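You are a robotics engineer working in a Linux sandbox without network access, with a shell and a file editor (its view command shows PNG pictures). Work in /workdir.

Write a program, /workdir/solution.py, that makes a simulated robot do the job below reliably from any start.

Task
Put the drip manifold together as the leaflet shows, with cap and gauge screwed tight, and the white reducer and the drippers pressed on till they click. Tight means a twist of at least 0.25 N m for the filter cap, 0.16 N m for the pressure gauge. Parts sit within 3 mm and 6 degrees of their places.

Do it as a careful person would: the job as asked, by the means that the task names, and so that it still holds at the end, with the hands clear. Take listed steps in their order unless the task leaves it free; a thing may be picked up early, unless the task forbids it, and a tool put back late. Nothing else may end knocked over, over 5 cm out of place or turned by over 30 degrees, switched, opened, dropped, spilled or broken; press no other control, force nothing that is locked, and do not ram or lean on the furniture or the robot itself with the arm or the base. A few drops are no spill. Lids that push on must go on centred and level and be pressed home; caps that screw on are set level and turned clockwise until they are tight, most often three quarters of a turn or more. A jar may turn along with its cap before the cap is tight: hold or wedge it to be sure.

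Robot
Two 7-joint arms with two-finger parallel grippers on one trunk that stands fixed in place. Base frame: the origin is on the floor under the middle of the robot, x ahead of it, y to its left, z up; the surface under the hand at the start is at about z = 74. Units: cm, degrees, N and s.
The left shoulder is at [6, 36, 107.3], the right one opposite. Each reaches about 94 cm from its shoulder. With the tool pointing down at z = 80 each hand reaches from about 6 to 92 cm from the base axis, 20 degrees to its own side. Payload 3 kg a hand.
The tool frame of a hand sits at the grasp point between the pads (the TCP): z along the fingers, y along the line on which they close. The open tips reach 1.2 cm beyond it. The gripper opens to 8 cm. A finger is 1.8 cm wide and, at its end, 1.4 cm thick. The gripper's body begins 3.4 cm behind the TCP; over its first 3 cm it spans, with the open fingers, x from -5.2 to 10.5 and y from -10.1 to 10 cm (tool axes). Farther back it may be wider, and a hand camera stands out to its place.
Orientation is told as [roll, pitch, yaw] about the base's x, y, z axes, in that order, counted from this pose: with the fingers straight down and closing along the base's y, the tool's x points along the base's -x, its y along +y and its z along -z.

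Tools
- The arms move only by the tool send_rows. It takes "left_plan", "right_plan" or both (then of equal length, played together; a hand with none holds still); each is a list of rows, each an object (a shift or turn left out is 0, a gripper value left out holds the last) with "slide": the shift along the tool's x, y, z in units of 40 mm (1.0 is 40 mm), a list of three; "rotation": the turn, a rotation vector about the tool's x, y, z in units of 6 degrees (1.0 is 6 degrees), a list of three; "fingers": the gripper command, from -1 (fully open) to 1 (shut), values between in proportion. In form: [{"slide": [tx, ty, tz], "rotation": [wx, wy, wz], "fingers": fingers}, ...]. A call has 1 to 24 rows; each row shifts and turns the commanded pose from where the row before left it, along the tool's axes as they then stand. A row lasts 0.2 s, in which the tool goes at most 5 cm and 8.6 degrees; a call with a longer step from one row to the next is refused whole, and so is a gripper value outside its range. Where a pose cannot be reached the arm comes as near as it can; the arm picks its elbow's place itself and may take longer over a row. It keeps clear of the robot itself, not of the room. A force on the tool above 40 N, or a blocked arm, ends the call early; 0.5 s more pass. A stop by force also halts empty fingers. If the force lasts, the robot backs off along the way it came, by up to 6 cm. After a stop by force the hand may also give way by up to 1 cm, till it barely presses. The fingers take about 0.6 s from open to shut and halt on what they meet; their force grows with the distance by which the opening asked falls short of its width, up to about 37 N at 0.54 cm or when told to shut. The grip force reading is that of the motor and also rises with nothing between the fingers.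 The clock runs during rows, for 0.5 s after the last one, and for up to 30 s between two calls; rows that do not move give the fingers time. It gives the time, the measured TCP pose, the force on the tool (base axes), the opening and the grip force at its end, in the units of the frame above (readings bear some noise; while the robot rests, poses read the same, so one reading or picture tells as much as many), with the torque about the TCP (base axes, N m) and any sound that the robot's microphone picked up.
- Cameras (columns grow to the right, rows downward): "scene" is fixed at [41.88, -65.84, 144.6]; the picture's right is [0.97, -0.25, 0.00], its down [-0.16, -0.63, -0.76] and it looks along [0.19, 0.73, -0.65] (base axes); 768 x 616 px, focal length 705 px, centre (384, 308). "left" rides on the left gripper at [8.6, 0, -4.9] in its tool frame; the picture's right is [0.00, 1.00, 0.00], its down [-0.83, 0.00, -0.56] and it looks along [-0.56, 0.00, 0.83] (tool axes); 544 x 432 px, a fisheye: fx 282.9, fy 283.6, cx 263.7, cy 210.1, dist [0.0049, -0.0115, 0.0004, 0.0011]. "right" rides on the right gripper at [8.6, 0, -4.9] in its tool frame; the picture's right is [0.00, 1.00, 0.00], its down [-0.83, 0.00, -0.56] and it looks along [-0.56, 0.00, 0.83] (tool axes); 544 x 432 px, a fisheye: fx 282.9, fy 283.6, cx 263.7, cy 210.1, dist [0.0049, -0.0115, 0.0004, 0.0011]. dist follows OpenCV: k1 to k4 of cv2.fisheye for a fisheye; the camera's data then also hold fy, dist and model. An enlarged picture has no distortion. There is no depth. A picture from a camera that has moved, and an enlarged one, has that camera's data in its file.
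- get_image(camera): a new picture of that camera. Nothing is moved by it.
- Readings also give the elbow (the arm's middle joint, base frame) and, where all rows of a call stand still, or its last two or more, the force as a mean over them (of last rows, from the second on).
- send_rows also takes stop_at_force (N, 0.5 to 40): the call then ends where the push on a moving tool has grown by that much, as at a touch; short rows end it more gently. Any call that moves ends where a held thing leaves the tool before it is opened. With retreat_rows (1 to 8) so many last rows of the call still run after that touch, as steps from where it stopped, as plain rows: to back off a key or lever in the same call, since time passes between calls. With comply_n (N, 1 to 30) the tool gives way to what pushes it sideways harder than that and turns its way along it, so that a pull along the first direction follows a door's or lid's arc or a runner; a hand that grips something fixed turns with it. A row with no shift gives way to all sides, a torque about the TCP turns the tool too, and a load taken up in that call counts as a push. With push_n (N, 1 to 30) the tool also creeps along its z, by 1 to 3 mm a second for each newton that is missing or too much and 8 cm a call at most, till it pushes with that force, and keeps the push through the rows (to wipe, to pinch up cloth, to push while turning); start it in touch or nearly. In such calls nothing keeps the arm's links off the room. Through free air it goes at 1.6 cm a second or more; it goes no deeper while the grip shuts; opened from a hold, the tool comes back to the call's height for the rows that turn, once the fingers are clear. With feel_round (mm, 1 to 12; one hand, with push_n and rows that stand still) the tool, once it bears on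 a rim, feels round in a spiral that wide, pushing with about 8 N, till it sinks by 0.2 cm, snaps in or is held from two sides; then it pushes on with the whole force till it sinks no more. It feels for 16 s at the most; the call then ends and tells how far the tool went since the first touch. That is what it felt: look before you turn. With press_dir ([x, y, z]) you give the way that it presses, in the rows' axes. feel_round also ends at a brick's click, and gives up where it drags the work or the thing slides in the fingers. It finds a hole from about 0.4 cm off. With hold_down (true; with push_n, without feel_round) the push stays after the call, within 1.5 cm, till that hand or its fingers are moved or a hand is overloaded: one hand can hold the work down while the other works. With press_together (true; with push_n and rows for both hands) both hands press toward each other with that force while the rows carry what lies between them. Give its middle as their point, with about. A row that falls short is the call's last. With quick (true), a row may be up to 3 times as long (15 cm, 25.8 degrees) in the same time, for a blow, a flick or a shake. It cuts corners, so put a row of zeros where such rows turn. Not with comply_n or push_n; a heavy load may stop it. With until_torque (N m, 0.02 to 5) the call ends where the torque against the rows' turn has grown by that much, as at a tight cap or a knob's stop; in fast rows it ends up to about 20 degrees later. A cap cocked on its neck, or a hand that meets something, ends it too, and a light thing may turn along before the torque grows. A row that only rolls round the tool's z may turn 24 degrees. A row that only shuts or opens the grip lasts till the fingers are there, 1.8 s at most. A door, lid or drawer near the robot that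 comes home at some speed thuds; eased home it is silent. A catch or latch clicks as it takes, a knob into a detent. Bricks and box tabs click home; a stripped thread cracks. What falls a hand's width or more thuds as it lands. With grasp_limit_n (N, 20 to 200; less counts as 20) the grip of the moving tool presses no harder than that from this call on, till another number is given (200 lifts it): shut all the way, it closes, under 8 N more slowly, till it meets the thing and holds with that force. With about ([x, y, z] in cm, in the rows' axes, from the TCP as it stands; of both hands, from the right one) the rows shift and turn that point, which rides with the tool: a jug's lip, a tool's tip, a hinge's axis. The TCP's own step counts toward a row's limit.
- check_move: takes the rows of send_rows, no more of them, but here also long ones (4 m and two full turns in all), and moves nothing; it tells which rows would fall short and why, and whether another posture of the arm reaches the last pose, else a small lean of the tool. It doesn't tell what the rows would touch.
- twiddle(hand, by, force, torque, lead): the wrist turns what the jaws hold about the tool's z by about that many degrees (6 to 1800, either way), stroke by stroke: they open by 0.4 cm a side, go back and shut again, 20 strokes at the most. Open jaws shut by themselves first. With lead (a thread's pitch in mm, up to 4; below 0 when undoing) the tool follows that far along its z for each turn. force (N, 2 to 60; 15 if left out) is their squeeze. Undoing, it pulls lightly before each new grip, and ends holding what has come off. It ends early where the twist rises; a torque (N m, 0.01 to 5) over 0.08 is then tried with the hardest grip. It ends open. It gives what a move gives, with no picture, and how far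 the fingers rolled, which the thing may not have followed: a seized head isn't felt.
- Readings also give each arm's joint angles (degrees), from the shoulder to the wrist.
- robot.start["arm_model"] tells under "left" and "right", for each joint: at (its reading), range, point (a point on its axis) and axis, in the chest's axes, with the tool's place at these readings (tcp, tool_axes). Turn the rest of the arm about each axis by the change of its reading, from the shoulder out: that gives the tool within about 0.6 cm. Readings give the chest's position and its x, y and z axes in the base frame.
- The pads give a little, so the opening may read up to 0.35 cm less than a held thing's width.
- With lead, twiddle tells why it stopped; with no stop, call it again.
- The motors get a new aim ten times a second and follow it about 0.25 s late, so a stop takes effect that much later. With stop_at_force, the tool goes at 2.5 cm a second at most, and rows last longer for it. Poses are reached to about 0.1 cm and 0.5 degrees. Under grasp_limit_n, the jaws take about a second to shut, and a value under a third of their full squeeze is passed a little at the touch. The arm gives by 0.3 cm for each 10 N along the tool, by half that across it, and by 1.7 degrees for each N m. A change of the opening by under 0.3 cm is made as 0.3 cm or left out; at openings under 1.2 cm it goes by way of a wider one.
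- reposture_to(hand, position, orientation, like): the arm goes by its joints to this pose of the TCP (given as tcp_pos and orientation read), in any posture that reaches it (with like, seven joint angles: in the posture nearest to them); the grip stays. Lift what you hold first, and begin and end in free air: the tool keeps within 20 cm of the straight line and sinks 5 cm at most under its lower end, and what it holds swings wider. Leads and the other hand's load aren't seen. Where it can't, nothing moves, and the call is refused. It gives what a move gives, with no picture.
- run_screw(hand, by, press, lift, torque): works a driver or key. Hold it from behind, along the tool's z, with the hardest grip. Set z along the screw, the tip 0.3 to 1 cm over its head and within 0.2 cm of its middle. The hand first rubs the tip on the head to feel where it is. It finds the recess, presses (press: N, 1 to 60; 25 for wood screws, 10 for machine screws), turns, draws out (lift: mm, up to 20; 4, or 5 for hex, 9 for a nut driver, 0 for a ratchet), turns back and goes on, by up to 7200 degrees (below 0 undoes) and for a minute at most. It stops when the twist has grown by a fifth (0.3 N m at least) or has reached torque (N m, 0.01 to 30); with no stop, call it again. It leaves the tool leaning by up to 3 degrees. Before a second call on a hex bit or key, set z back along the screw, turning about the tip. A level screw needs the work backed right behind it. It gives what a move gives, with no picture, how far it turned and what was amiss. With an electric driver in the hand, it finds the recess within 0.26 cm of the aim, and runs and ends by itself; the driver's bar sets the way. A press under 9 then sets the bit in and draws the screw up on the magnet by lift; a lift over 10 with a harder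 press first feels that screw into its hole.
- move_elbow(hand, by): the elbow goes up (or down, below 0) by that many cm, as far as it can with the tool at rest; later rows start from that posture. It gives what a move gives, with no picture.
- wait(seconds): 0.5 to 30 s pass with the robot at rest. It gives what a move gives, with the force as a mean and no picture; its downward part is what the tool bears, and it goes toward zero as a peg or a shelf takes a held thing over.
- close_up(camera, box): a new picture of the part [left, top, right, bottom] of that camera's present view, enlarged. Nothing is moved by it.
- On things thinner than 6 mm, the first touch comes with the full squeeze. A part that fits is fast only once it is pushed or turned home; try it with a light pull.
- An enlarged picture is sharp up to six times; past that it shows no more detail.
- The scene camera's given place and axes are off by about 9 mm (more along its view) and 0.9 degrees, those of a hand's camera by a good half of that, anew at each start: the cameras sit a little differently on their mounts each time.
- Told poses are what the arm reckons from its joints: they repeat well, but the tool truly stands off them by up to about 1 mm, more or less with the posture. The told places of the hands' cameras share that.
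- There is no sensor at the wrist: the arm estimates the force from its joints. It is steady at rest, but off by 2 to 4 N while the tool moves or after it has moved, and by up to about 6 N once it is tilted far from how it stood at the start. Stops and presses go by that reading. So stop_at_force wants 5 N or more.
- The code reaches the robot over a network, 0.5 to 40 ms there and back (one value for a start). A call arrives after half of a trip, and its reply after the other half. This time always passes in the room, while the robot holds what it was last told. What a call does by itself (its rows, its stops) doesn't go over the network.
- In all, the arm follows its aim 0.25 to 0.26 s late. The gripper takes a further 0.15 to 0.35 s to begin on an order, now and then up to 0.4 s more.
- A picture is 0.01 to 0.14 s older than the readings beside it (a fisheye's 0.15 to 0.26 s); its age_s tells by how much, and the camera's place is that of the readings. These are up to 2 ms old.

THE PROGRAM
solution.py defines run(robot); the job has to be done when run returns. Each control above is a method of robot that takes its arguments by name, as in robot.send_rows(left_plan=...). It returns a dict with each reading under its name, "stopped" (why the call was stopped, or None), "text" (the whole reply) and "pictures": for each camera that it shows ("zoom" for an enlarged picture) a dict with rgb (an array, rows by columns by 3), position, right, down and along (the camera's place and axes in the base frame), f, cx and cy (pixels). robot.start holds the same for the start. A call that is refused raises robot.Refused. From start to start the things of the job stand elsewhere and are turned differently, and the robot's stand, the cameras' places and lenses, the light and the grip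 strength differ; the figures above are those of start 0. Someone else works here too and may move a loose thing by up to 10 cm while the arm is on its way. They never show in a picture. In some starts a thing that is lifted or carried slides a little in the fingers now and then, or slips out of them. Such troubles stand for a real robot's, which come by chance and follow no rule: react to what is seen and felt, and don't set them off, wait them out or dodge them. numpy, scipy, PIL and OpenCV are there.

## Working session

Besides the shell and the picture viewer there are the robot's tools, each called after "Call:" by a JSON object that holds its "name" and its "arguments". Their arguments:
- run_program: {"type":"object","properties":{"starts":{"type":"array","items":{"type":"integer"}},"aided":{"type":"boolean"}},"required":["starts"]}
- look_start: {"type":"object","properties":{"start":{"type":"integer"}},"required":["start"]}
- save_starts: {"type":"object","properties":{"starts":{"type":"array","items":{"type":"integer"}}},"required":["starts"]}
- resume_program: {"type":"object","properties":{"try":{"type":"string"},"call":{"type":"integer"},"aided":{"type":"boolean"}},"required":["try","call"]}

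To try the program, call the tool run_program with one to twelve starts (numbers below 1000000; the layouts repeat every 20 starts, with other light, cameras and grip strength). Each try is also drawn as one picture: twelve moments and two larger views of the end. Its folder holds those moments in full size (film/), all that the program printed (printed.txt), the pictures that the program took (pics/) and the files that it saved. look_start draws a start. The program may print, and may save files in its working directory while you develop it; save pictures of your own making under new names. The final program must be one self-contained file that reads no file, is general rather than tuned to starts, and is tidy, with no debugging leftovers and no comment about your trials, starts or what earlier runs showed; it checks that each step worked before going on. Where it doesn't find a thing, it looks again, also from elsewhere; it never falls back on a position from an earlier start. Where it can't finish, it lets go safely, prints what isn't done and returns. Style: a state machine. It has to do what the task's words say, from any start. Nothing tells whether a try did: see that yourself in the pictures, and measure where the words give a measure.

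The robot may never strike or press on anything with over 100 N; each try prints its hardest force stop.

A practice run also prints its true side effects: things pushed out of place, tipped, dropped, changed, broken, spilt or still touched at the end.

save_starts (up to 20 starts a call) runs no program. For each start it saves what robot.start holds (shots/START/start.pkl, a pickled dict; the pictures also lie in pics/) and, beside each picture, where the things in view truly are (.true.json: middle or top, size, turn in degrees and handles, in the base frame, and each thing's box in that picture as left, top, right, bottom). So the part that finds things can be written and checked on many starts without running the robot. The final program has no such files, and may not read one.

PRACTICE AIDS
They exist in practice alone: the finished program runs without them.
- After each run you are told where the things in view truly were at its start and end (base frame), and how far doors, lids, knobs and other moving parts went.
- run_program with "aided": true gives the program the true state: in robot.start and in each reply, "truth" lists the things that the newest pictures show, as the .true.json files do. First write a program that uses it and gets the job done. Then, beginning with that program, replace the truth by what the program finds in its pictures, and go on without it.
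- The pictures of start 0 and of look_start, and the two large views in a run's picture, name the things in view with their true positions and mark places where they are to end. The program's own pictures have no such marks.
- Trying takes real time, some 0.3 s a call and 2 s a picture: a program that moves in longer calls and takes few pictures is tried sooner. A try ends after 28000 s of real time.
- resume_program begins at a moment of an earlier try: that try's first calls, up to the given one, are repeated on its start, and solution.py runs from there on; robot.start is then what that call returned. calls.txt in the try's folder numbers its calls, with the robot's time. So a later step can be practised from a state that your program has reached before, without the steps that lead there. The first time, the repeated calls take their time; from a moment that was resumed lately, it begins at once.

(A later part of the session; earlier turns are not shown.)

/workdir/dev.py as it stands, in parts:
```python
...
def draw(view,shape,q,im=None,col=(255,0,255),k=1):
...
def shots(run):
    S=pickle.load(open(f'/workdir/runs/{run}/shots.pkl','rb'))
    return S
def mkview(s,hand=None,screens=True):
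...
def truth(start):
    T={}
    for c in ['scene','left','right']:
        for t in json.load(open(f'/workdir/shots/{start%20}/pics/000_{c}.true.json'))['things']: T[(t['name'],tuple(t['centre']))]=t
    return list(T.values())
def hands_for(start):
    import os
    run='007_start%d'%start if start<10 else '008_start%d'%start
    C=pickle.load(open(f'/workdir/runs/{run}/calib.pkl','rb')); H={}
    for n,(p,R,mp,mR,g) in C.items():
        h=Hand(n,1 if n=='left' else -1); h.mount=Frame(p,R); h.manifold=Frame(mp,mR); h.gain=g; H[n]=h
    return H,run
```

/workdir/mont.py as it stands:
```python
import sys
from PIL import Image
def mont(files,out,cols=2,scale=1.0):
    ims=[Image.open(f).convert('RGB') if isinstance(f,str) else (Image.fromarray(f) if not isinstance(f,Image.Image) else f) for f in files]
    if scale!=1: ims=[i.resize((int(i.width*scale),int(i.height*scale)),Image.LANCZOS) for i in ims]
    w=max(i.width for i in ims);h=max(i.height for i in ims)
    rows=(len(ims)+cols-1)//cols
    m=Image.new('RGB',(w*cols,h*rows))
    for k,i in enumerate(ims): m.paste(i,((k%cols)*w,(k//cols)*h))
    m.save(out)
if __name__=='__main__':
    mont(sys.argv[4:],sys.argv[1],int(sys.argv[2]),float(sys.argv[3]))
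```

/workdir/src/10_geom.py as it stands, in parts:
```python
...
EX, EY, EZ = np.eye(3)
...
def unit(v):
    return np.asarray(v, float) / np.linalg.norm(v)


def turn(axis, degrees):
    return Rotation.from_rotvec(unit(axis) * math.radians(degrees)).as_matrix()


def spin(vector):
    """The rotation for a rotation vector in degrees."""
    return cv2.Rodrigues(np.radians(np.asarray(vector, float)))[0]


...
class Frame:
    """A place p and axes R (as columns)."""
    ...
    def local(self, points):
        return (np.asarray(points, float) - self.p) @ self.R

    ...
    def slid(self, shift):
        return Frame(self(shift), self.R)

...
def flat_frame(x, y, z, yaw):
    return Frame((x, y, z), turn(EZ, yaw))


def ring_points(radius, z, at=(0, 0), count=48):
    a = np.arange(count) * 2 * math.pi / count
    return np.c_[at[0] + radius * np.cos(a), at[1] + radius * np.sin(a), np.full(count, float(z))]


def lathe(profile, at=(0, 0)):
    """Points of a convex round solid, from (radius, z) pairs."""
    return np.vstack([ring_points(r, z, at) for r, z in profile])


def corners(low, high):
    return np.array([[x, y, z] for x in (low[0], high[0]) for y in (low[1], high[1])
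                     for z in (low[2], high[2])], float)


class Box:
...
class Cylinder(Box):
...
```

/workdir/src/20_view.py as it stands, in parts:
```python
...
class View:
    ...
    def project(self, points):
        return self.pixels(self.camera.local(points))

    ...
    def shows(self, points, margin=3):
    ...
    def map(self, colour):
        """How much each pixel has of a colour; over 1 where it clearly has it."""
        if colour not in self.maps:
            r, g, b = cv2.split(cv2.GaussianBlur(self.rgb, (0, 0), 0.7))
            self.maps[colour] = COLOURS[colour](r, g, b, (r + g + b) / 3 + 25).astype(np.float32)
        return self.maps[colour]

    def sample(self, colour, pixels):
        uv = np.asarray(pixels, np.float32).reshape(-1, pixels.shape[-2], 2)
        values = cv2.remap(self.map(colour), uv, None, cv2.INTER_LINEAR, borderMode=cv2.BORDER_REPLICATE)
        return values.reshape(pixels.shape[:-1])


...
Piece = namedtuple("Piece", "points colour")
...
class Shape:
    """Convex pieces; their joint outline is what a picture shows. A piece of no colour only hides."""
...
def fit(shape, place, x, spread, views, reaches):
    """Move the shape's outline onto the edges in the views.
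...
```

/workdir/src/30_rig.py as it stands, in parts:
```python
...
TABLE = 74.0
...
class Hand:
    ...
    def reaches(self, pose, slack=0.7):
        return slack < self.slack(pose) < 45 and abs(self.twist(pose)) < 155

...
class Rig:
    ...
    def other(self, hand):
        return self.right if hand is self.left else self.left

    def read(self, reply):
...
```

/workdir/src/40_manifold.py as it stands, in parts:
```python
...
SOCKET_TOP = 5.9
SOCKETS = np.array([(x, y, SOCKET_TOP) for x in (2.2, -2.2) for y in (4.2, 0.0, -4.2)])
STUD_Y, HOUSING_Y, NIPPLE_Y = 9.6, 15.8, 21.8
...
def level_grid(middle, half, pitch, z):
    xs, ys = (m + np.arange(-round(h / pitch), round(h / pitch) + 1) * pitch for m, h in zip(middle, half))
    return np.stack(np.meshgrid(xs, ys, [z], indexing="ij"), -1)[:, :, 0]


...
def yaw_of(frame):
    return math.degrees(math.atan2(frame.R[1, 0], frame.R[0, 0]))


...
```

View /workdir/v/m.png

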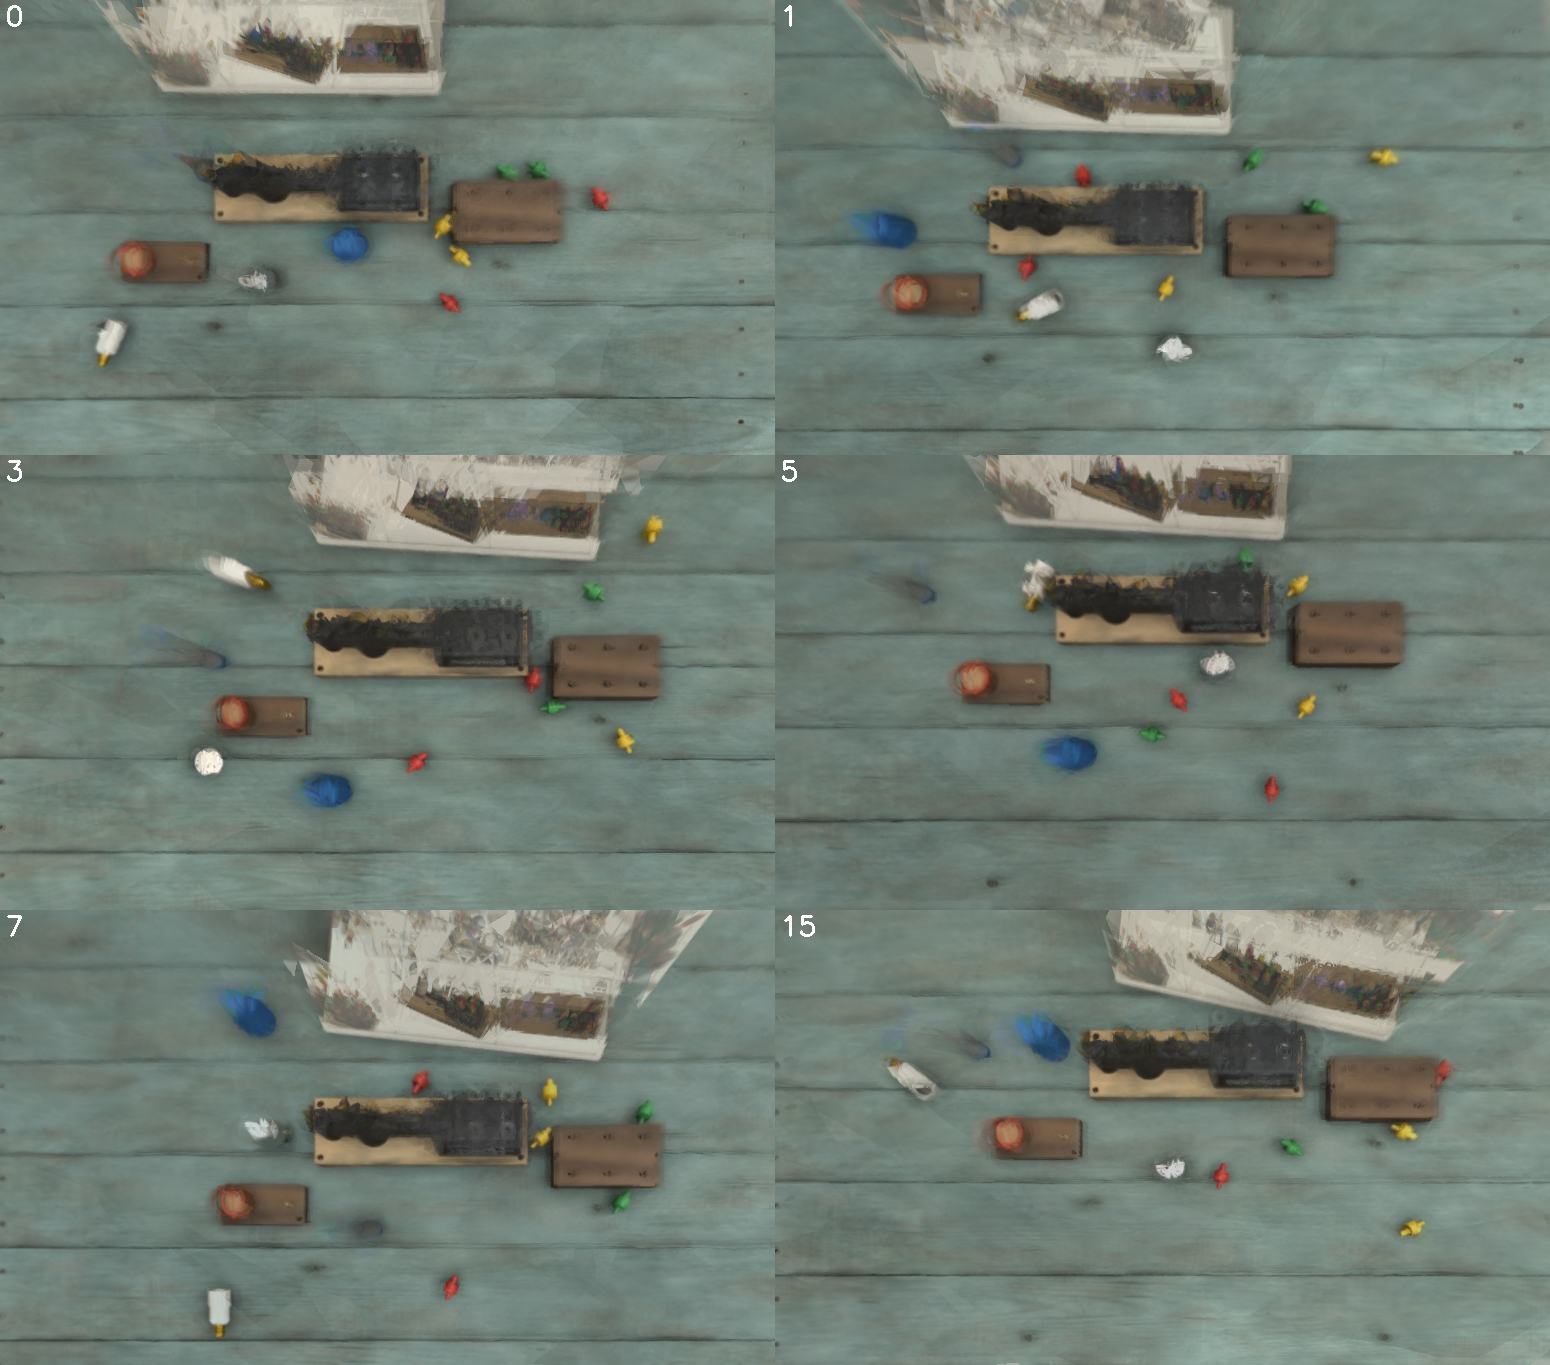

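```bash
cd /workdir && cat t3.py t6.py | head -80; python3 - <<'E'
from dev import *
S=shots('007_start0')
for s in S: print(s['cam'],s['who'][:2],cv2.imdecode(s['png'],1).shape,round(s['f']),s['poses'][s['cam']][0].round(1) if s['cam']!='scene' else '')
print(truth(0)[0]); print([t for t in truth(2) if t['name']=='leaflet'])
E
```

```text
src=open('t2.py').read()
exec(src[:src.index("def drip")]); exec(src[src.index("def red"):src.index("meas('red'")])
meas('red',red,[48.4,28.2,75.5,-124,2,1.55,-1.1,1.35,1.2,1.6,.75,3.5],[1,1,1,10,3]+[.2]*7,[21,22,23],show=2)
F=flat_frame(74.03,1.24,74,0.05)
def man(x):
    y,rh,zh,rn,zn,rp,zp,rg,zg,zb,bx,by,zt,rt=x
    return F,[(lathe([(rh,.8),(rh,zh)],(0,y)),'dark'),(lathe([(rn,zh),(rn,zn)],(0,y)),'dark'),(lathe([(rp,.8),(rp,zp-.15),(rp-.15,zp)],(0,21.8)),'dark'),(lathe([(rg,3),(rg,zg-.15),(rg-.15,zg)],(0,9.6)),'dark'),
      (corners((-bx,-by,.8),(bx,by,zb)),'dark'),(lathe([(rt,6),(rt,21.8)])[:,[0,2,1]]+[0,0,zt],'dark'),(lathe([(.75,5),(.75,6.9)],(0,21.8)),None),(lathe([(.5,5.3),(.5,6.3)],(0,9.6)),None)]
meas('man',man,[15.9,2.4,6.4,1.85,8,1.5,5,1.1,5.3,4.3,3.7,6.2,2.6,1.1],[.2]*14,[0,1,2,3,5,6,7,8,9],show=5)
def box(x): return flat_frame(x[0],x[1],74,x[2]),[(corners((-x[3],-x[4],0),(x[3],x[4],x[5])),'warm')]
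meas('board',box,[74,10,0,4.5,15.3,.8],[.5]*6,[1,2,3,5,6,7,8],(1,.5,.3,.2,.1,.1),show=1)
meas('rack',box,[70,-17,0,4.5,7.7,1.6],[1]*6,[37,38],(2,1.5,1,.5,.3,.2,.1,.1),show=2)
meas('stand',box,[63,33.5,0,3,6.5,.8],[1]*6,[27,28],(2,1.5,1,.5,.3,.2,.1,.1),show=2)
def leaf(x): return Frame((x[0],x[1],x[2]),turn(EZ,x[3])@turn(EY,x[4])),[(corners((0,-x[5],0),(0.1,x[5],x[6])),'white')]
meas('leaf',leaf,[87,12,74,12,30,20,30],[3,3,.2,5,5,3,3],[43,39,40],(4,3,2,2,1.5,1,.5,.3,.3),show=3)
mont(ims,'v/a.png',5)
def rect(v,z,c,half,res):
    g=np.arange(-half,half,res)
    P=np.stack(np.meshgrid(c[0]+g,c[1]+g,[z],indexing='ij'),-1)[:,:,0]
    im=np.clip(cv2.remap(v.rgb,v.project(P).astype(np.float32),None,cv2.INTER_LINEAR)*2,0,255).astype(np.uint8)
    for r in (1.5,1.9): cv2.circle(im,(int(half/res),)*2,int(r/res),(255,0,255),1)
    return im
mont([rect(V(i),82,(74.03,17.14),3,0.02) for i in (5,6,7,8,9)],'v/b.png',5)
from dev import *
RING = Shape([Piece(lathe([(2.475, -.225), (2.475, .225)]), 'red')])
for run in sys.argv[1:]:
  H,_=hands_for(int(run.split('start')[1])); L=H['left']
  for i,s in enumerate(shots(run)):
    if s['cam']!='left' or s.get('model')=='fisheye': continue
    v=mkview(s,L,True); w=v.widths['left']
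    if w>4.7 or w<2: continue
    sy=min(1,(w+.03)/4.95)
    pl = lambda x, v: L.mount.local((RING.points * (1, sy, 1)) @ spin((x[3], x[4], 0)).T + x[:3])
    fs = [fit(RING, pl, (0, 0, z, 0, 0), (.3, .1, .5, 10, 10), [v], (.5, .4, .3, .2, .1, .05)) for z in (-0.3, 0.5, 1.2, 2.0)]
    f = max(fs, key=lambda f: f.support)
    print(run,i,v.tool.p[2],w,f.x,round(f.support,2),round(f.error,2), 'world z',round(v.tool.p[2]-f.x[2],2))
left ['run', '<module>'] (432, 544, 3) 283 [ 58.1  25.8 107.3]
right ['run', '<module>'] (432, 544, 3) 283 [ 48.5 -19.3 107. ]
scene ['run', '<module>'] (616, 768, 3) 705 
left ['look', 'run'] (432, 544, 3) 283 [ 56.  17. 108.]
right ['look', 'run'] (432, 544, 3) 283 [ 56. -17. 108.]
left ['look', 'run'] (432, 544, 3) 283 [ 52.1  42.  105.9]
right ['look', 'run'] (432, 544, 3) 283 [ 52.  -42.  106.2]
left ['look', 'run'] (432, 544, 3) 283 [ 73.  40. 106.]
right ['look', 'run'] (432, 544, 3) 283 [ 73.  -40.  105.9]
left ['zoom', 'run'] (544, 544, 3) 949 [73.3  4.6 95.2]
left ['look', 'run'] (432, 544, 3) 283 [73.3  4.6 95.2]
left ['zoom', 'run'] (544, 544, 3) 796 [70.9  2.3 98.4]
left ['zoom', 'run'] (544, 544, 3) 695 [70.4 -0.8 95.3]
left ['look', 'run'] (432, 544, 3) 283 [70.4 -0.8 95.3]
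right ['zoom', 'run'] (544, 544, 3) 689 [71.1  2.9 95.2]
right ['look', 'run'] (432, 544, 3) 283 [71.1  2.9 95.2]
right ['zoom', 'run'] (544, 544, 3) 824 [70.6 -0.6 99.2]
right ['zoom', 'run'] (544, 544, 3) 961 [73.8 -2.4 95.3]
right ['look', 'run'] (432, 544, 3) 283 [73.8 -2.4 95.3]
{'name': 'mesh filter', 'centre': [77.0, 27.6, 77.0], 'size': [2.7, 2.7, 6.0], 'yaw': -164.0, 'tilt': 0, 'foot_top_z': [74.0, 80.0], 'box': [473, 247, 488, 273]}
[{'name': 'leaflet', 'centre': [89.4, -13.1, 87.3], 'size': [42.0, 19.3, 26.5], 'yaw': -91.0, 'tilt': 0, 'foot_top_z': [74.0, 100.5], 'box': [219, 258, 468, 434]}]
```

```bash
cd /workdir
cat > src/50_things.py <<'E'
# ---------------------------------------------------------------- the things on the table, and finding them

WORK_AREA = ((66.0, 0.0), (36.0, 62.0))
Rest = namedtuple("Rest", "height rise top radius")


class Kind:
    """A round part: its sections as (colour, profile), and the ways in which it can rest.

    A rest tells the height of the middle, how far the axis rises (degrees), and the height and the
    radius of the patch of colour by which the part is spotted.
    """

    def __init__(self, name, colour, sections, rests):
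        self.name, self.colour, self.rests = name, colour, rests
        self.shape = Shape([Piece(lathe(profile), paint) for paint, profile in sections])
        self.drums = [(max(r for r, _ in profile), profile[0][1], profile[-1][1]) for _, profile in sections]
        self.core = np.vstack([ring_points(0.6 * radius, z, count=4)
                               for (paint, _), (radius, low, high) in zip(sections, self.drums) if paint == colour
                               for z in (0.8 * low + 0.2 * high, 0.2 * low + 0.8 * high)])
        self.skin = np.vstack([ring_points(radius, z, count=16) for radius, low, high in self.drums
                               for z in np.linspace(low, high, 3)])
        self.size = float(np.linalg.norm(self.skin, axis=1).max())

    def solids(self, frame):
        return [Cylinder(frame, *drum) for drum in self.drums]


def dripper_kind(colour):
    sections = [[(0.39, -1.95), (0.39, -0.65)], [(1.0, -0.65), (1.0, 0.69), (0.8, 0.89)],
                [(0.25, 0.89), (0.25, 1.49)], [(0.34, 1.49), (0.22, 2.0)]]
    return Kind(colour + " dripper", colour, [(colour, s) for s in sections], [Rest(1.0, 0, 1.1, 0.9)])


RED, GREEN, YELLOW = map(dripper_kind, ("red", "green", "yellow"))
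FILTER = Kind("filter", "blue", [("blue", [(1.35, -3.01), (1.35, -2.28)]), (None, [(1.3, -2.28), (1.3, 2.25)]),
                                 ("blue", [(1.35, 2.25), (1.35, 3.01)])], [Rest(3.01, 90, 5.8, 1.1)])
SEAL = Kind("seal", "red", [("red", [(2.475, -0.22), (2.475, 0.22)])], [Rest(2.22, 90, 2.3, 2.4)])
CAP = Kind("cap", "blue", [("blue", [(2.5, -1.94), (2.5, 1.44), (2.12, 1.94)])], [Rest(1.94, 90, 3.0, 2.0)])
GAUGE = Kind("gauge", "white", [(None, [(1.0, -1.6), (1.0, -0.4)]), (None, [(1.85, -0.4), (1.85, 1.5)]),
                                ("white", [(1.9, 1.54), (1.9, 1.56)])], [Rest(1.6, 90, 3.15, 1.6)])
REDUCER = Kind("reducer", "white", [("white", [(1.6, -3.5), (1.6, -1.15)]),
                                    ("white", [(1.4, -1.15), (1.4, 1.11), (1.0, 1.51)]),
                                    ("yellow", [(0.76, 1.51), (0.76, 3.54)])], [Rest(1.45, -2.5, 1.7, 1.3)])


def manifold_solids(frame):
    drums = [(x, y, 1.0, SOCKET_TOP) for x, y, _ in SOCKETS]
    drums += [(0, STUD_Y, 1.2, 5.4), (0, STUD_Y, 0.5, 6.3), (0, HOUSING_Y, 2.45, 6.45), (0, HOUSING_Y, 1.8, 8.1),
              (0, NIPPLE_Y, 1.6, 5.0), (0, NIPPLE_Y, 0.75, 6.9)]
    return [Box(frame, (-5, -7.2, 0), (5, 24.8, 1.0)), Box(frame, (-3.8, -6.1, 0), (3.8, 6.1, 4.3)),
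            Box(frame, (-1.4, 6, 0), (1.4, NIPPLE_Y, 4.0)),
            *(Cylinder(frame.slid((x, y, 0)), radius, 0, top) for x, y, radius, top in drums)]


def layer(views, grid, colour):
    """What the views show of a colour on a level grid: from -1 to 1, and 0 where none sees."""
    stack = []
    for view in views:
        coarse = grid[2::4, 2::4]
        seen = view.shows(coarse.reshape(-1, 3)).reshape(coarse.shape[:2]).astype(np.uint8)
        if seen.any():
            values = np.clip(2 * view.sample(colour, view.project(grid)) - 1, -1, 1)
            stack.append(np.where(cv2.resize(seen, grid.shape[1::-1], interpolation=cv2.INTER_NEAREST), values, 9))
    stack = np.sort(stack + [np.full(grid.shape[:2], 9.0)], axis=0)
    count = (stack < 9).sum(0)[None]
    middle = sum(np.take_along_axis(stack, k, 0)[0] for k in (np.maximum(count - 1, 0) // 2, count // 2)) / 2
    return np.where(count[0] > 0, middle, 0).astype(np.float32)


def find_slab(views, colour, z, half, yaws, face):
    """Where a level rectangle of a colour stands out best; face tells which of its points can be seen."""
    grid, pitch = level_grid(*WORK_AREA, 0.3, TABLE + z), 0.3
    picture = layer(views, grid, colour)
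    patch, best = level_grid((0, 0), np.full(2, max(half) + 4), pitch, 0), (0.0, None)
    for yaw in yaws:
        spots = patch @ turn(EZ, yaw)
        out = (abs(spots[..., :2]) - half).max(-1)
        inside, outside = (out < 0) & (out > -1.5) & face(spots), (out > 0) & (out < 1.5) & face(spots)
        pattern = (inside / inside.sum() - outside / outside.sum()).astype(np.float32) / 2
        likeness = cv2.filter2D(picture, -1, pattern, borderType=cv2.BORDER_CONSTANT)
        spot = np.unravel_index(likeness.argmax(), likeness.shape)
        if likeness[spot] > best[0]:
            best = (float(likeness[spot]), flat_frame(*grid[spot][:2], TABLE, yaw))
    return best


def spots_of(kind, rest, views, area=WORK_AREA):
    """Places where the part's colour shows at the height of this rest, the clearest first."""
    pitch = 0.3
    grid = level_grid(*area, pitch, TABLE + rest.top)
    disc = np.linalg.norm(level_grid((0, 0), (rest.radius,) * 2, pitch, 0), axis=-1) <= rest.radius
    score = cv2.filter2D(layer(views, grid, kind.colour), -1, (disc / disc.sum()).astype(np.float32))
    score = cv2.GaussianBlur(score, (0, 0), 1.5)
    peaks = (score >= cv2.dilate(score, np.ones((9, 9)))) & (score > 0.1)
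    return grid[peaks][np.argsort(-score[peaks])][:12]


def nearest_views(views, point, count):
    showing = [view for view in views if view.shows(point + corners((-1, -1, 0), (1, 1, 1))).sum() >= 3]
    return sorted(showing, key=lambda view: np.linalg.norm(view.camera.p - point) / view.f[0])[:count]


def locate(kind, guess, views, spread, reaches):
    """Fit a part, beginning at a guessed frame: (frame, support). spread: level, height, heading, rise."""
    level = unit(np.cross(EZ, guess.axis) + 1e-6 * EX)
    across = np.cross(guess.axis, level)

    def frame(x):
        return Frame(guess.p + x[:3], spin(x[3] * across + x[4] * level) @ guess.R)

    found = fit(kind.shape, lambda x, view: view.camera.local(frame(x)(kind.shape.points)), np.zeros(5),
                (spread[0], *spread), views, reaches)
    return frame(found.x), found.support


def resting_guesses(kind, rest, spot, views):
    """The frames near a spot in which the part's colour is best met: either way round if it lies."""
    lying = abs(rest.rise) < 45
    places = level_grid(spot[:2], (1.5, 1.5), 0.3, TABLE + rest.height).reshape(-1, 3)
    axes = [turn(EZ, yaw) @ turn(EY, 90 - rest.rise) for yaw in (range(0, 360, 10) if lying else [0])]
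    points = np.stack([places[:, None] + kind.core @ R.T for R in axes]).reshape(-1, len(kind.core), 3)
    score = sum(np.clip(view.sample(kind.colour, view.project(points)), 0, 1.3).mean(1) for view in views)
    score = score.reshape(len(axes), len(places))
    first = score.max(1).argmax()
    picks = {first, (first + len(axes) // 2) % len(axes)}
    return [Frame(places[score[i] >= score[i].max() - 0.02 * len(views)].mean(0), axes[i]) for i in picks]


def find_parts(kind, views, area=WORK_AREA):
    """The parts of a kind that rest in the area, as (support, frame), the surest first."""
    found = []
    for rest in kind.rests:
        for spot in spots_of(kind, rest, views, area):
            near = nearest_views(views, spot, 4)
            spread = (0.6, 0.12, 15, 4) if abs(rest.rise) < 45 else (0.6, 0.05, 1, 1)
            fits = [locate(kind, guess, near, spread, (0.6, 0.4, 0.3, 0.2, 0.15))[::-1]
                    for guess in (resting_guesses(kind, rest, spot, near) if near else ())]
            found += sorted(fits, key=lambda f: -f[0])[:1]
    parts = []
    for support, frame in sorted(found, key=lambda f: -f[0]):
        if support > 0.3 and all(np.linalg.norm(frame.p - other.p) > 1.8 for _, other in parts):
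            parts.append((support, frame))
    return parts

E
cat > t8.py <<'E'
from dev import *
import time
for s in map(int,sys.argv[1:]):
    H,run=hands_for(s); S=shots(run); man=H['left'].manifold
    V=[mkview(x,H.get(x['cam'])) for x in S]
    V=[v for v in V if v.lens is not None]
    for v in V: v.screens+=manifold_solids(man)
    t=time.time()
    yaws=yaw_of(man)+np.arange(-6,7,3)
    a=find_slab(V,'wood',2.0,(4.5,7.8),yaws,lambda p:True)
    b=find_slab(V,'wood',0.7,(3,6.2),yaws,lambda p:True)
    c=find_slab(V,'paper',0.3,(3,21),range(-16,17,2),lambda p:p[...,0]<-1.5)
    print(s,'rack',round(a[0],2),man.local(a[1].p)[:2],round(yaw_of(a[1])),'stand',round(b[0],2),man.local(b[1].p)[:2],round(yaw_of(b[1])),'leaf',round(c[0],2),c[1]((-3,0,0))[:2],round(yaw_of(c[1])),round(time.time()-t,1))
E
python3 - <<'E'
from dev import *
# colour samples
for s in (0,3,5,7,12,15,18):
    H,run=hands_for(s); S=shots(run); man=H['left'].manifold
    V=[mkview(x,H.get(x['cam'])) for x in S]
    for i in (3,4):
        v=V[i]; out=[]
        for name,p in dict(rack=(-4,-19,2),stand=(-11,30.5,.7),board=(-4,9,1),table=(-20,0,0),rackside=(-8.5,-19,1)).items():
            P=man(np.array(p)+level_grid((0,0),(.4,.4),.2,0).reshape(-1,3)*(name!='rackside'))
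            if v.shows(P).all():
                u,w=v.project(P).astype(int).T; out.append(f'{name} {np.median(v.rgb[w,u],0).round()}')
        print(s,i,*out)
E
```

```text
0 3 rack [126. 102.  79.] stand [97. 77. 59.] board [165. 142. 108.] table [112. 128. 117.] rackside [54. 48. 40.]
0 4 rack [108.  86.  67.] stand [74. 59. 46.] board [140. 122.  90.] table [ 94. 106.  97.] rackside [43. 35. 25.]
3 3 rack [138. 111.  86.] stand [97. 77. 58.] board [187. 162. 121.] table [127. 144. 130.] rackside [57. 49. 41.]
3 4 rack [116.  95.  73.] stand [83. 66. 49.] board [160. 140. 104.] table [105. 121. 110.] rackside [44. 38. 31.]
5 3 rack [126. 102.  80.] stand [106.  84.  64.] board [173. 149. 113.] table [107. 121. 111.] rackside [49. 41. 34.]
5 4 rack [117.  94.  73.] stand [97. 78. 60.] board [161. 138. 105.] table [100. 113. 104.] rackside [45. 37. 31.]
7 3 rack [124. 101.  80.] stand [91. 74. 57.] board [165. 145. 111.] table [121. 139. 129.] rackside [54. 55. 49.]
7 4 rack [103.  83.  65.] stand [78. 63. 48.] board [141. 124.  94.] table [104. 120. 110.] rackside [39. 39. 33.]
12 3 rack [113.  91.  73.] stand [87. 70. 53.] board [174. 153. 117.] table [116. 133. 123.] rackside [52. 51. 44.]
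12 4 rack [102.  83.  65.] stand [82. 67. 50.] board [153. 136. 103.] table [107. 125. 114.] rackside [44. 46. 40.]
15 3 rack [136. 111.  86.] stand [118.  95.  72.] board [186. 160. 123.] table [106. 120. 109.] rackside [46. 43. 36.]
15 4 rack [140. 115.  89.] stand [121.  98.  75.] board [184. 162. 122.] table [112. 128. 116.] rackside [58. 48. 37.]
18 3 rack [114.  93.  72.] stand [91. 73. 56.] board [168. 148. 111.] table [116. 133. 121.] rackside [62. 61. 53.]
18 4 rack [105.  85.  66.] stand [78. 62. 48.] board [153. 134. 101.] table [105. 120. 110.] rackside [47. 41. 33.]
```

```bash
cd /workdir && sed -i 's/np.clip(2 \* view.sample(colour, view.project(grid)) - 1, -1, 1)/np.clip(2 * view.sample(colour, view.project(grid)) - 1.8, -1, 1)/' src/50_things.py && sed -i "s/'wood'/'warm'/g; s/'paper'/'white'/" t8.py && (python3 t8.py $(seq 0 9) > v/a.txt & python3 t8.py $(seq 10 19) > v/b.txt; wait; cat v/a.txt v/b.txt)
```

```text
0 rack 0.79 [ -4.171 -18.556] 0 stand 0.85 [-10.712  32.491] -3 leaf 0.68 [88.8 12.9] 0 1.2
1 rack 0.87 [ -3.908 -18.601] 0 stand 0.85 [-11.061  32.705] 0 leaf 0.61 [83.1 10.8] 0 1.2
2 rack 0.86 [ -4.183 -18.355] 0 stand 0.87 [-11.122  32.64 ] 0 leaf 0.74 [ 79.8 -13.5] 0 1.1
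3 rack 0.86 [ -4.476 -18.511] 0 stand 0.83 [-11.063  32.491] -3 leaf 0.52 [ 88.202 -10.695] -2 1.2
4 rack 0.82 [ -4.183 -18.478] 0 stand 0.88 [-10.976  32.836] -3 leaf 0.61 [87.902  2.895] 2 1.1
5 rack 0.86 [ -4.353 -18.469] 0 stand 0.84 [-10.923  32.535] -3 leaf 0.42 [91.502  2.505] -2 1.1
6 rack 0.87 [ -4.215 -18.549] 0 stand 0.83 [-11.034  32.462] -3 leaf 0.55 [86.466  0.024] -12 1.1
7 rack 0.86 [ -4.217 -18.293] 0 stand 0.86 [-11.11   32.708] -3 leaf 0.64 [ 82.216 -11.686] -6 1.1
8 rack 0.87 [ -4.146 -18.399] 0 stand 0.86 [-11.042  32.601] -3 leaf 0.66 [81.607 -9.691] -4 1.1
9 rack 0.88 [ -4.455 -18.354] 0 stand 0.86 [-10.954  32.959] -3 leaf 0.42 [ 87.016 -14.686] -6 1.1
10 rack 0.88 [ -4.234 -18.65 ] 0 stand 0.86 [-11.086  32.656] -3 leaf 0.58 [80.402 12.495] 2 1.2
11 rack 0.9 [ -4.271 -18.502] 0 stand 0.87 [-11.069  32.812] -3 leaf 0.6 [83.446 -2.621] 10 1.2
12 rack 0.87 [ -4.259 -18.553] 0 stand 0.86 [-11.039  32.763] -3 leaf 0.5 [80.166 -7.776] -12 1.2
13 rack 0.88 [ -4.225 -18.54 ] 0 stand 0.86 [-11.134  32.759] 0 leaf 0.67 [83.102 -6.405] 2 1.2
14 rack 0.86 [ -4.153 -18.315] -3 stand 0.85 [-11.002  32.692] -3 leaf 0.63 [86.166 11.676] 12 1.2
15 rack 0.76 [ -4.401 -18.233] 0 stand 0.83 [-10.978  32.769] -3 leaf 0.46 [ 94.229 -31.982] -8 1.2
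16 rack 0.85 [ -4.205 -18.537] 0 stand 0.86 [-11.121  32.76 ] 0 leaf 0.46 [83.107 10.109] -4 1.2
17 rack 0.81 [ -4.327 -18.592] 0 stand 0.83 [-11.098  32.725] -3 leaf 0.65 [83.766 11.724] -12 1.2
18 rack 0.89 [ -4.285 -18.621] 0 stand 0.86 [-11.07   32.695] -3 leaf 0.67 [81.6  0.3] 0 1.1
19 rack 0.9 [ -4.309 -18.409] 0 stand 0.87 [-11.064  32.91 ] -3 leaf 0.73 [ 83.702 -11.205] 2 1.1
```

```bash
cd /workdir && python3 - <<'E'
import re
s=open('src/50_things.py').read()
a=s.index('def find_slab'); b=s.index('def spots_of')
s=s[:a]+s[b:]
a=s.index('def layer(')
s=s[:a]+'''class Slab:
    """A box of one colour that stands on the table, told by the face that shows: rack, stand or leaflet."""

    def __init__(self, name, colour, face, half, depth, area):
        self.name, self.colour, self.face, self.area = name, colour, face, area
        self.low, self.high = (-half[0], -half[1], -depth), (*half, 0)
        self.shape = Shape([Piece(face(corners(self.low, self.high)), colour)])
        self.inner, self.outer = (face(self.border(np.add(half, grow))) for grow in (-1.0, 1.2))

    @staticmethod
    def border(half):
        along = np.linspace(-0.85, 0.85, 6)
        return np.array([spot for t in along for side in (1, -1) for spot in ((t, side, 0), (side, t, 0))]) * (*half, 0)

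    def solid(self, frame):
        return Box(frame @ self.face, self.low, self.high)

    def find(self, views, manifold):
        """Its frame, looked for in its area round the manifold, or None."""
        places = manifold(level_grid(*self.area, 1.0, 0).reshape(-1, 3))
        best, guess = 0.25, None
        for yaw in yaw_of(manifold) + np.arange(-16, 17, 4):
            points = places[:, None] + np.vstack([self.inner, self.outer]) @ turn(EZ, yaw).T
            total, weight = 0, 1e-3
            for view in views:
                uv = view.project(points)
                seen = ((uv > 0) & (uv < view.size)).all(-1)
                total, weight = total + seen * np.clip(view.sample(self.colour, uv) - 0.4, 0, 1), weight + seen
            inner, outer = np.split(total / weight, 2, axis=1)
            score = (inner - outer).mean(1)
            if score.max() > best:
                best, guess = score.max(), flat_frame(*places[score.argmax()], yaw)
        return guess and self.refit(guess, views, (2.0, 1.4, 1.0, 0.6, 0.4, 0.3))

    def refit(self, guess, views, reaches):
        def frame(x):
            return guess @ flat_frame(x[0], x[1], 0, x[2])

        return frame(fit(self.shape, lambda x, view: view.camera.local(frame(x)(self.shape.points)), np.zeros(3),
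                         np.array([1, 1, 3]) * reaches[0], views, reaches).x)


RACK = Slab("rack", "warm", Frame((0, 0, 2.0)), (4.5, 7.8), 2.0, ((-4, -24), (12, 12)))
STAND = Slab("stand", "warm", Frame((0, 0, 0.7)), (3.0, 6.2), 0.7, ((-12, 32), (12, 14)))
LEAFLET = Slab("leaflet", "white", Frame((7.5, 0, 13.2), turn(EY, -60)), (15.0, 21.0), 0.3, ((16, 8), (11, 22)))


'''+s[a:]
open('src/50_things.py','w').write(s)
E
cat > t8.py <<'E'
from dev import *
import time
ims=[]
for s in map(int,sys.argv[2:]):
    H,run=hands_for(s); S=shots(run); man=H['left'].manifold
    V=[mkview(x,H.get(x['cam'])) for x in S]
    V=[v for v in V if v.lens is not None]
    for v in V: v.screens+=manifold_solids(man)
    t=time.time()
    W=V[2:8]
    a=RACK.find(W,man); b=STAND.find(W,man); c=LEAFLET.find(W,man)
    print(s,'rack',man.local(a.p)[:2],round(yaw_of(a),1),'stand',man.local(b.p)[:2],round(yaw_of(b),1),'leaf',c.p[:2],round(yaw_of(c),1),round(time.time()-t,1))
    v=V[3]; im=None
    for k,f in ((RACK,a),(STAND,b),(LEAFLET,c)): im=draw(v,k.shape,v.camera.local(f(k.shape.points)),im)
    ims.append(im[60:,:])
mont(ims,sys.argv[1],4,0.75)
E
(python3 t8.py v/a.png $(seq 0 11) > v/a.txt & python3 t8.py v/b.png $(seq 12 19) > v/b.txt; wait; cat v/a.txt v/b.txt)
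```

```text
0 rack [ -4.001 -18.683] 0.2 stand [-10.716  32.645] 0.2 leaf [88.723 13.258] -0.6 0.7
1 rack [ -3.799 -18.685] 0.3 stand [-10.974  32.769] -0.2 leaf [82.925 10.879] -1.2 0.7
2 rack [ -3.98  -18.597] -0.1 stand [-11.036  32.795] -0.3 leaf [ 79.789 -12.762] -1.1 0.7
3 rack [ -4.006 -18.597] 0.0 stand [-10.947  32.832] -0.5 leaf [ 88.216 -10.274] -3.5 0.7
4 rack [ -3.984 -18.732] -0.2 stand [-10.926  32.794] -0.1 leaf [87.688  3.165] 1.5 0.7
12 rack [ -3.983 -18.701] 0.2 stand [-10.961  32.784] 0.1 leaf [80.077 -7.127] -13.7 0.7
13 rack [ -3.999 -18.741] 0.1 stand [-11.008  32.801] -0.2 leaf [82.82  -6.068] 1.2 0.7
14 rack [ -3.956 -18.74 ] -0.0 stand [-10.953  32.771] -0.2 leaf [86.052 11.72 ] 12.6 0.7
15 rack [ -4.085 -18.674] -0.2 stand [-10.988  32.817] -0.4 leaf [ 87.307 -13.2  ] -12.7 0.7
16 rack [ -3.997 -18.654] 0.1 stand [-11.015  32.812] -0.0 leaf [82.848 10.478] -4.2 0.7
17 rack [ -4.129 -18.594] -0.1 stand [-10.912  32.806] 0.0 leaf [83.567 11.901] -13.7 0.7
18 rack [ -4.051 -18.741] 0.0 stand [-10.96   32.797] -0.1 leaf [81.219  0.828] -0.8 0.6
19 rack [ -4.059 -18.677] 0.1 stand [-10.923  32.811] -0.1 leaf [ 83.66  -10.814] 1.0 0.6Traceback (most recent call last):
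  File "/workdir/t8.py", line 12, in <module>
    print(s,'rack',man.local(a.p)[:2],round(yaw_of(a),1),'stand',man.local(b.p)[:2],round(yaw_of(b),1),'leaf',c.p[:2],round(yaw_of(c),1),round(time.time()-t,1))
                                                                                                              ^^^
AttributeError: 'NoneType' object has no attribute 'p'
```

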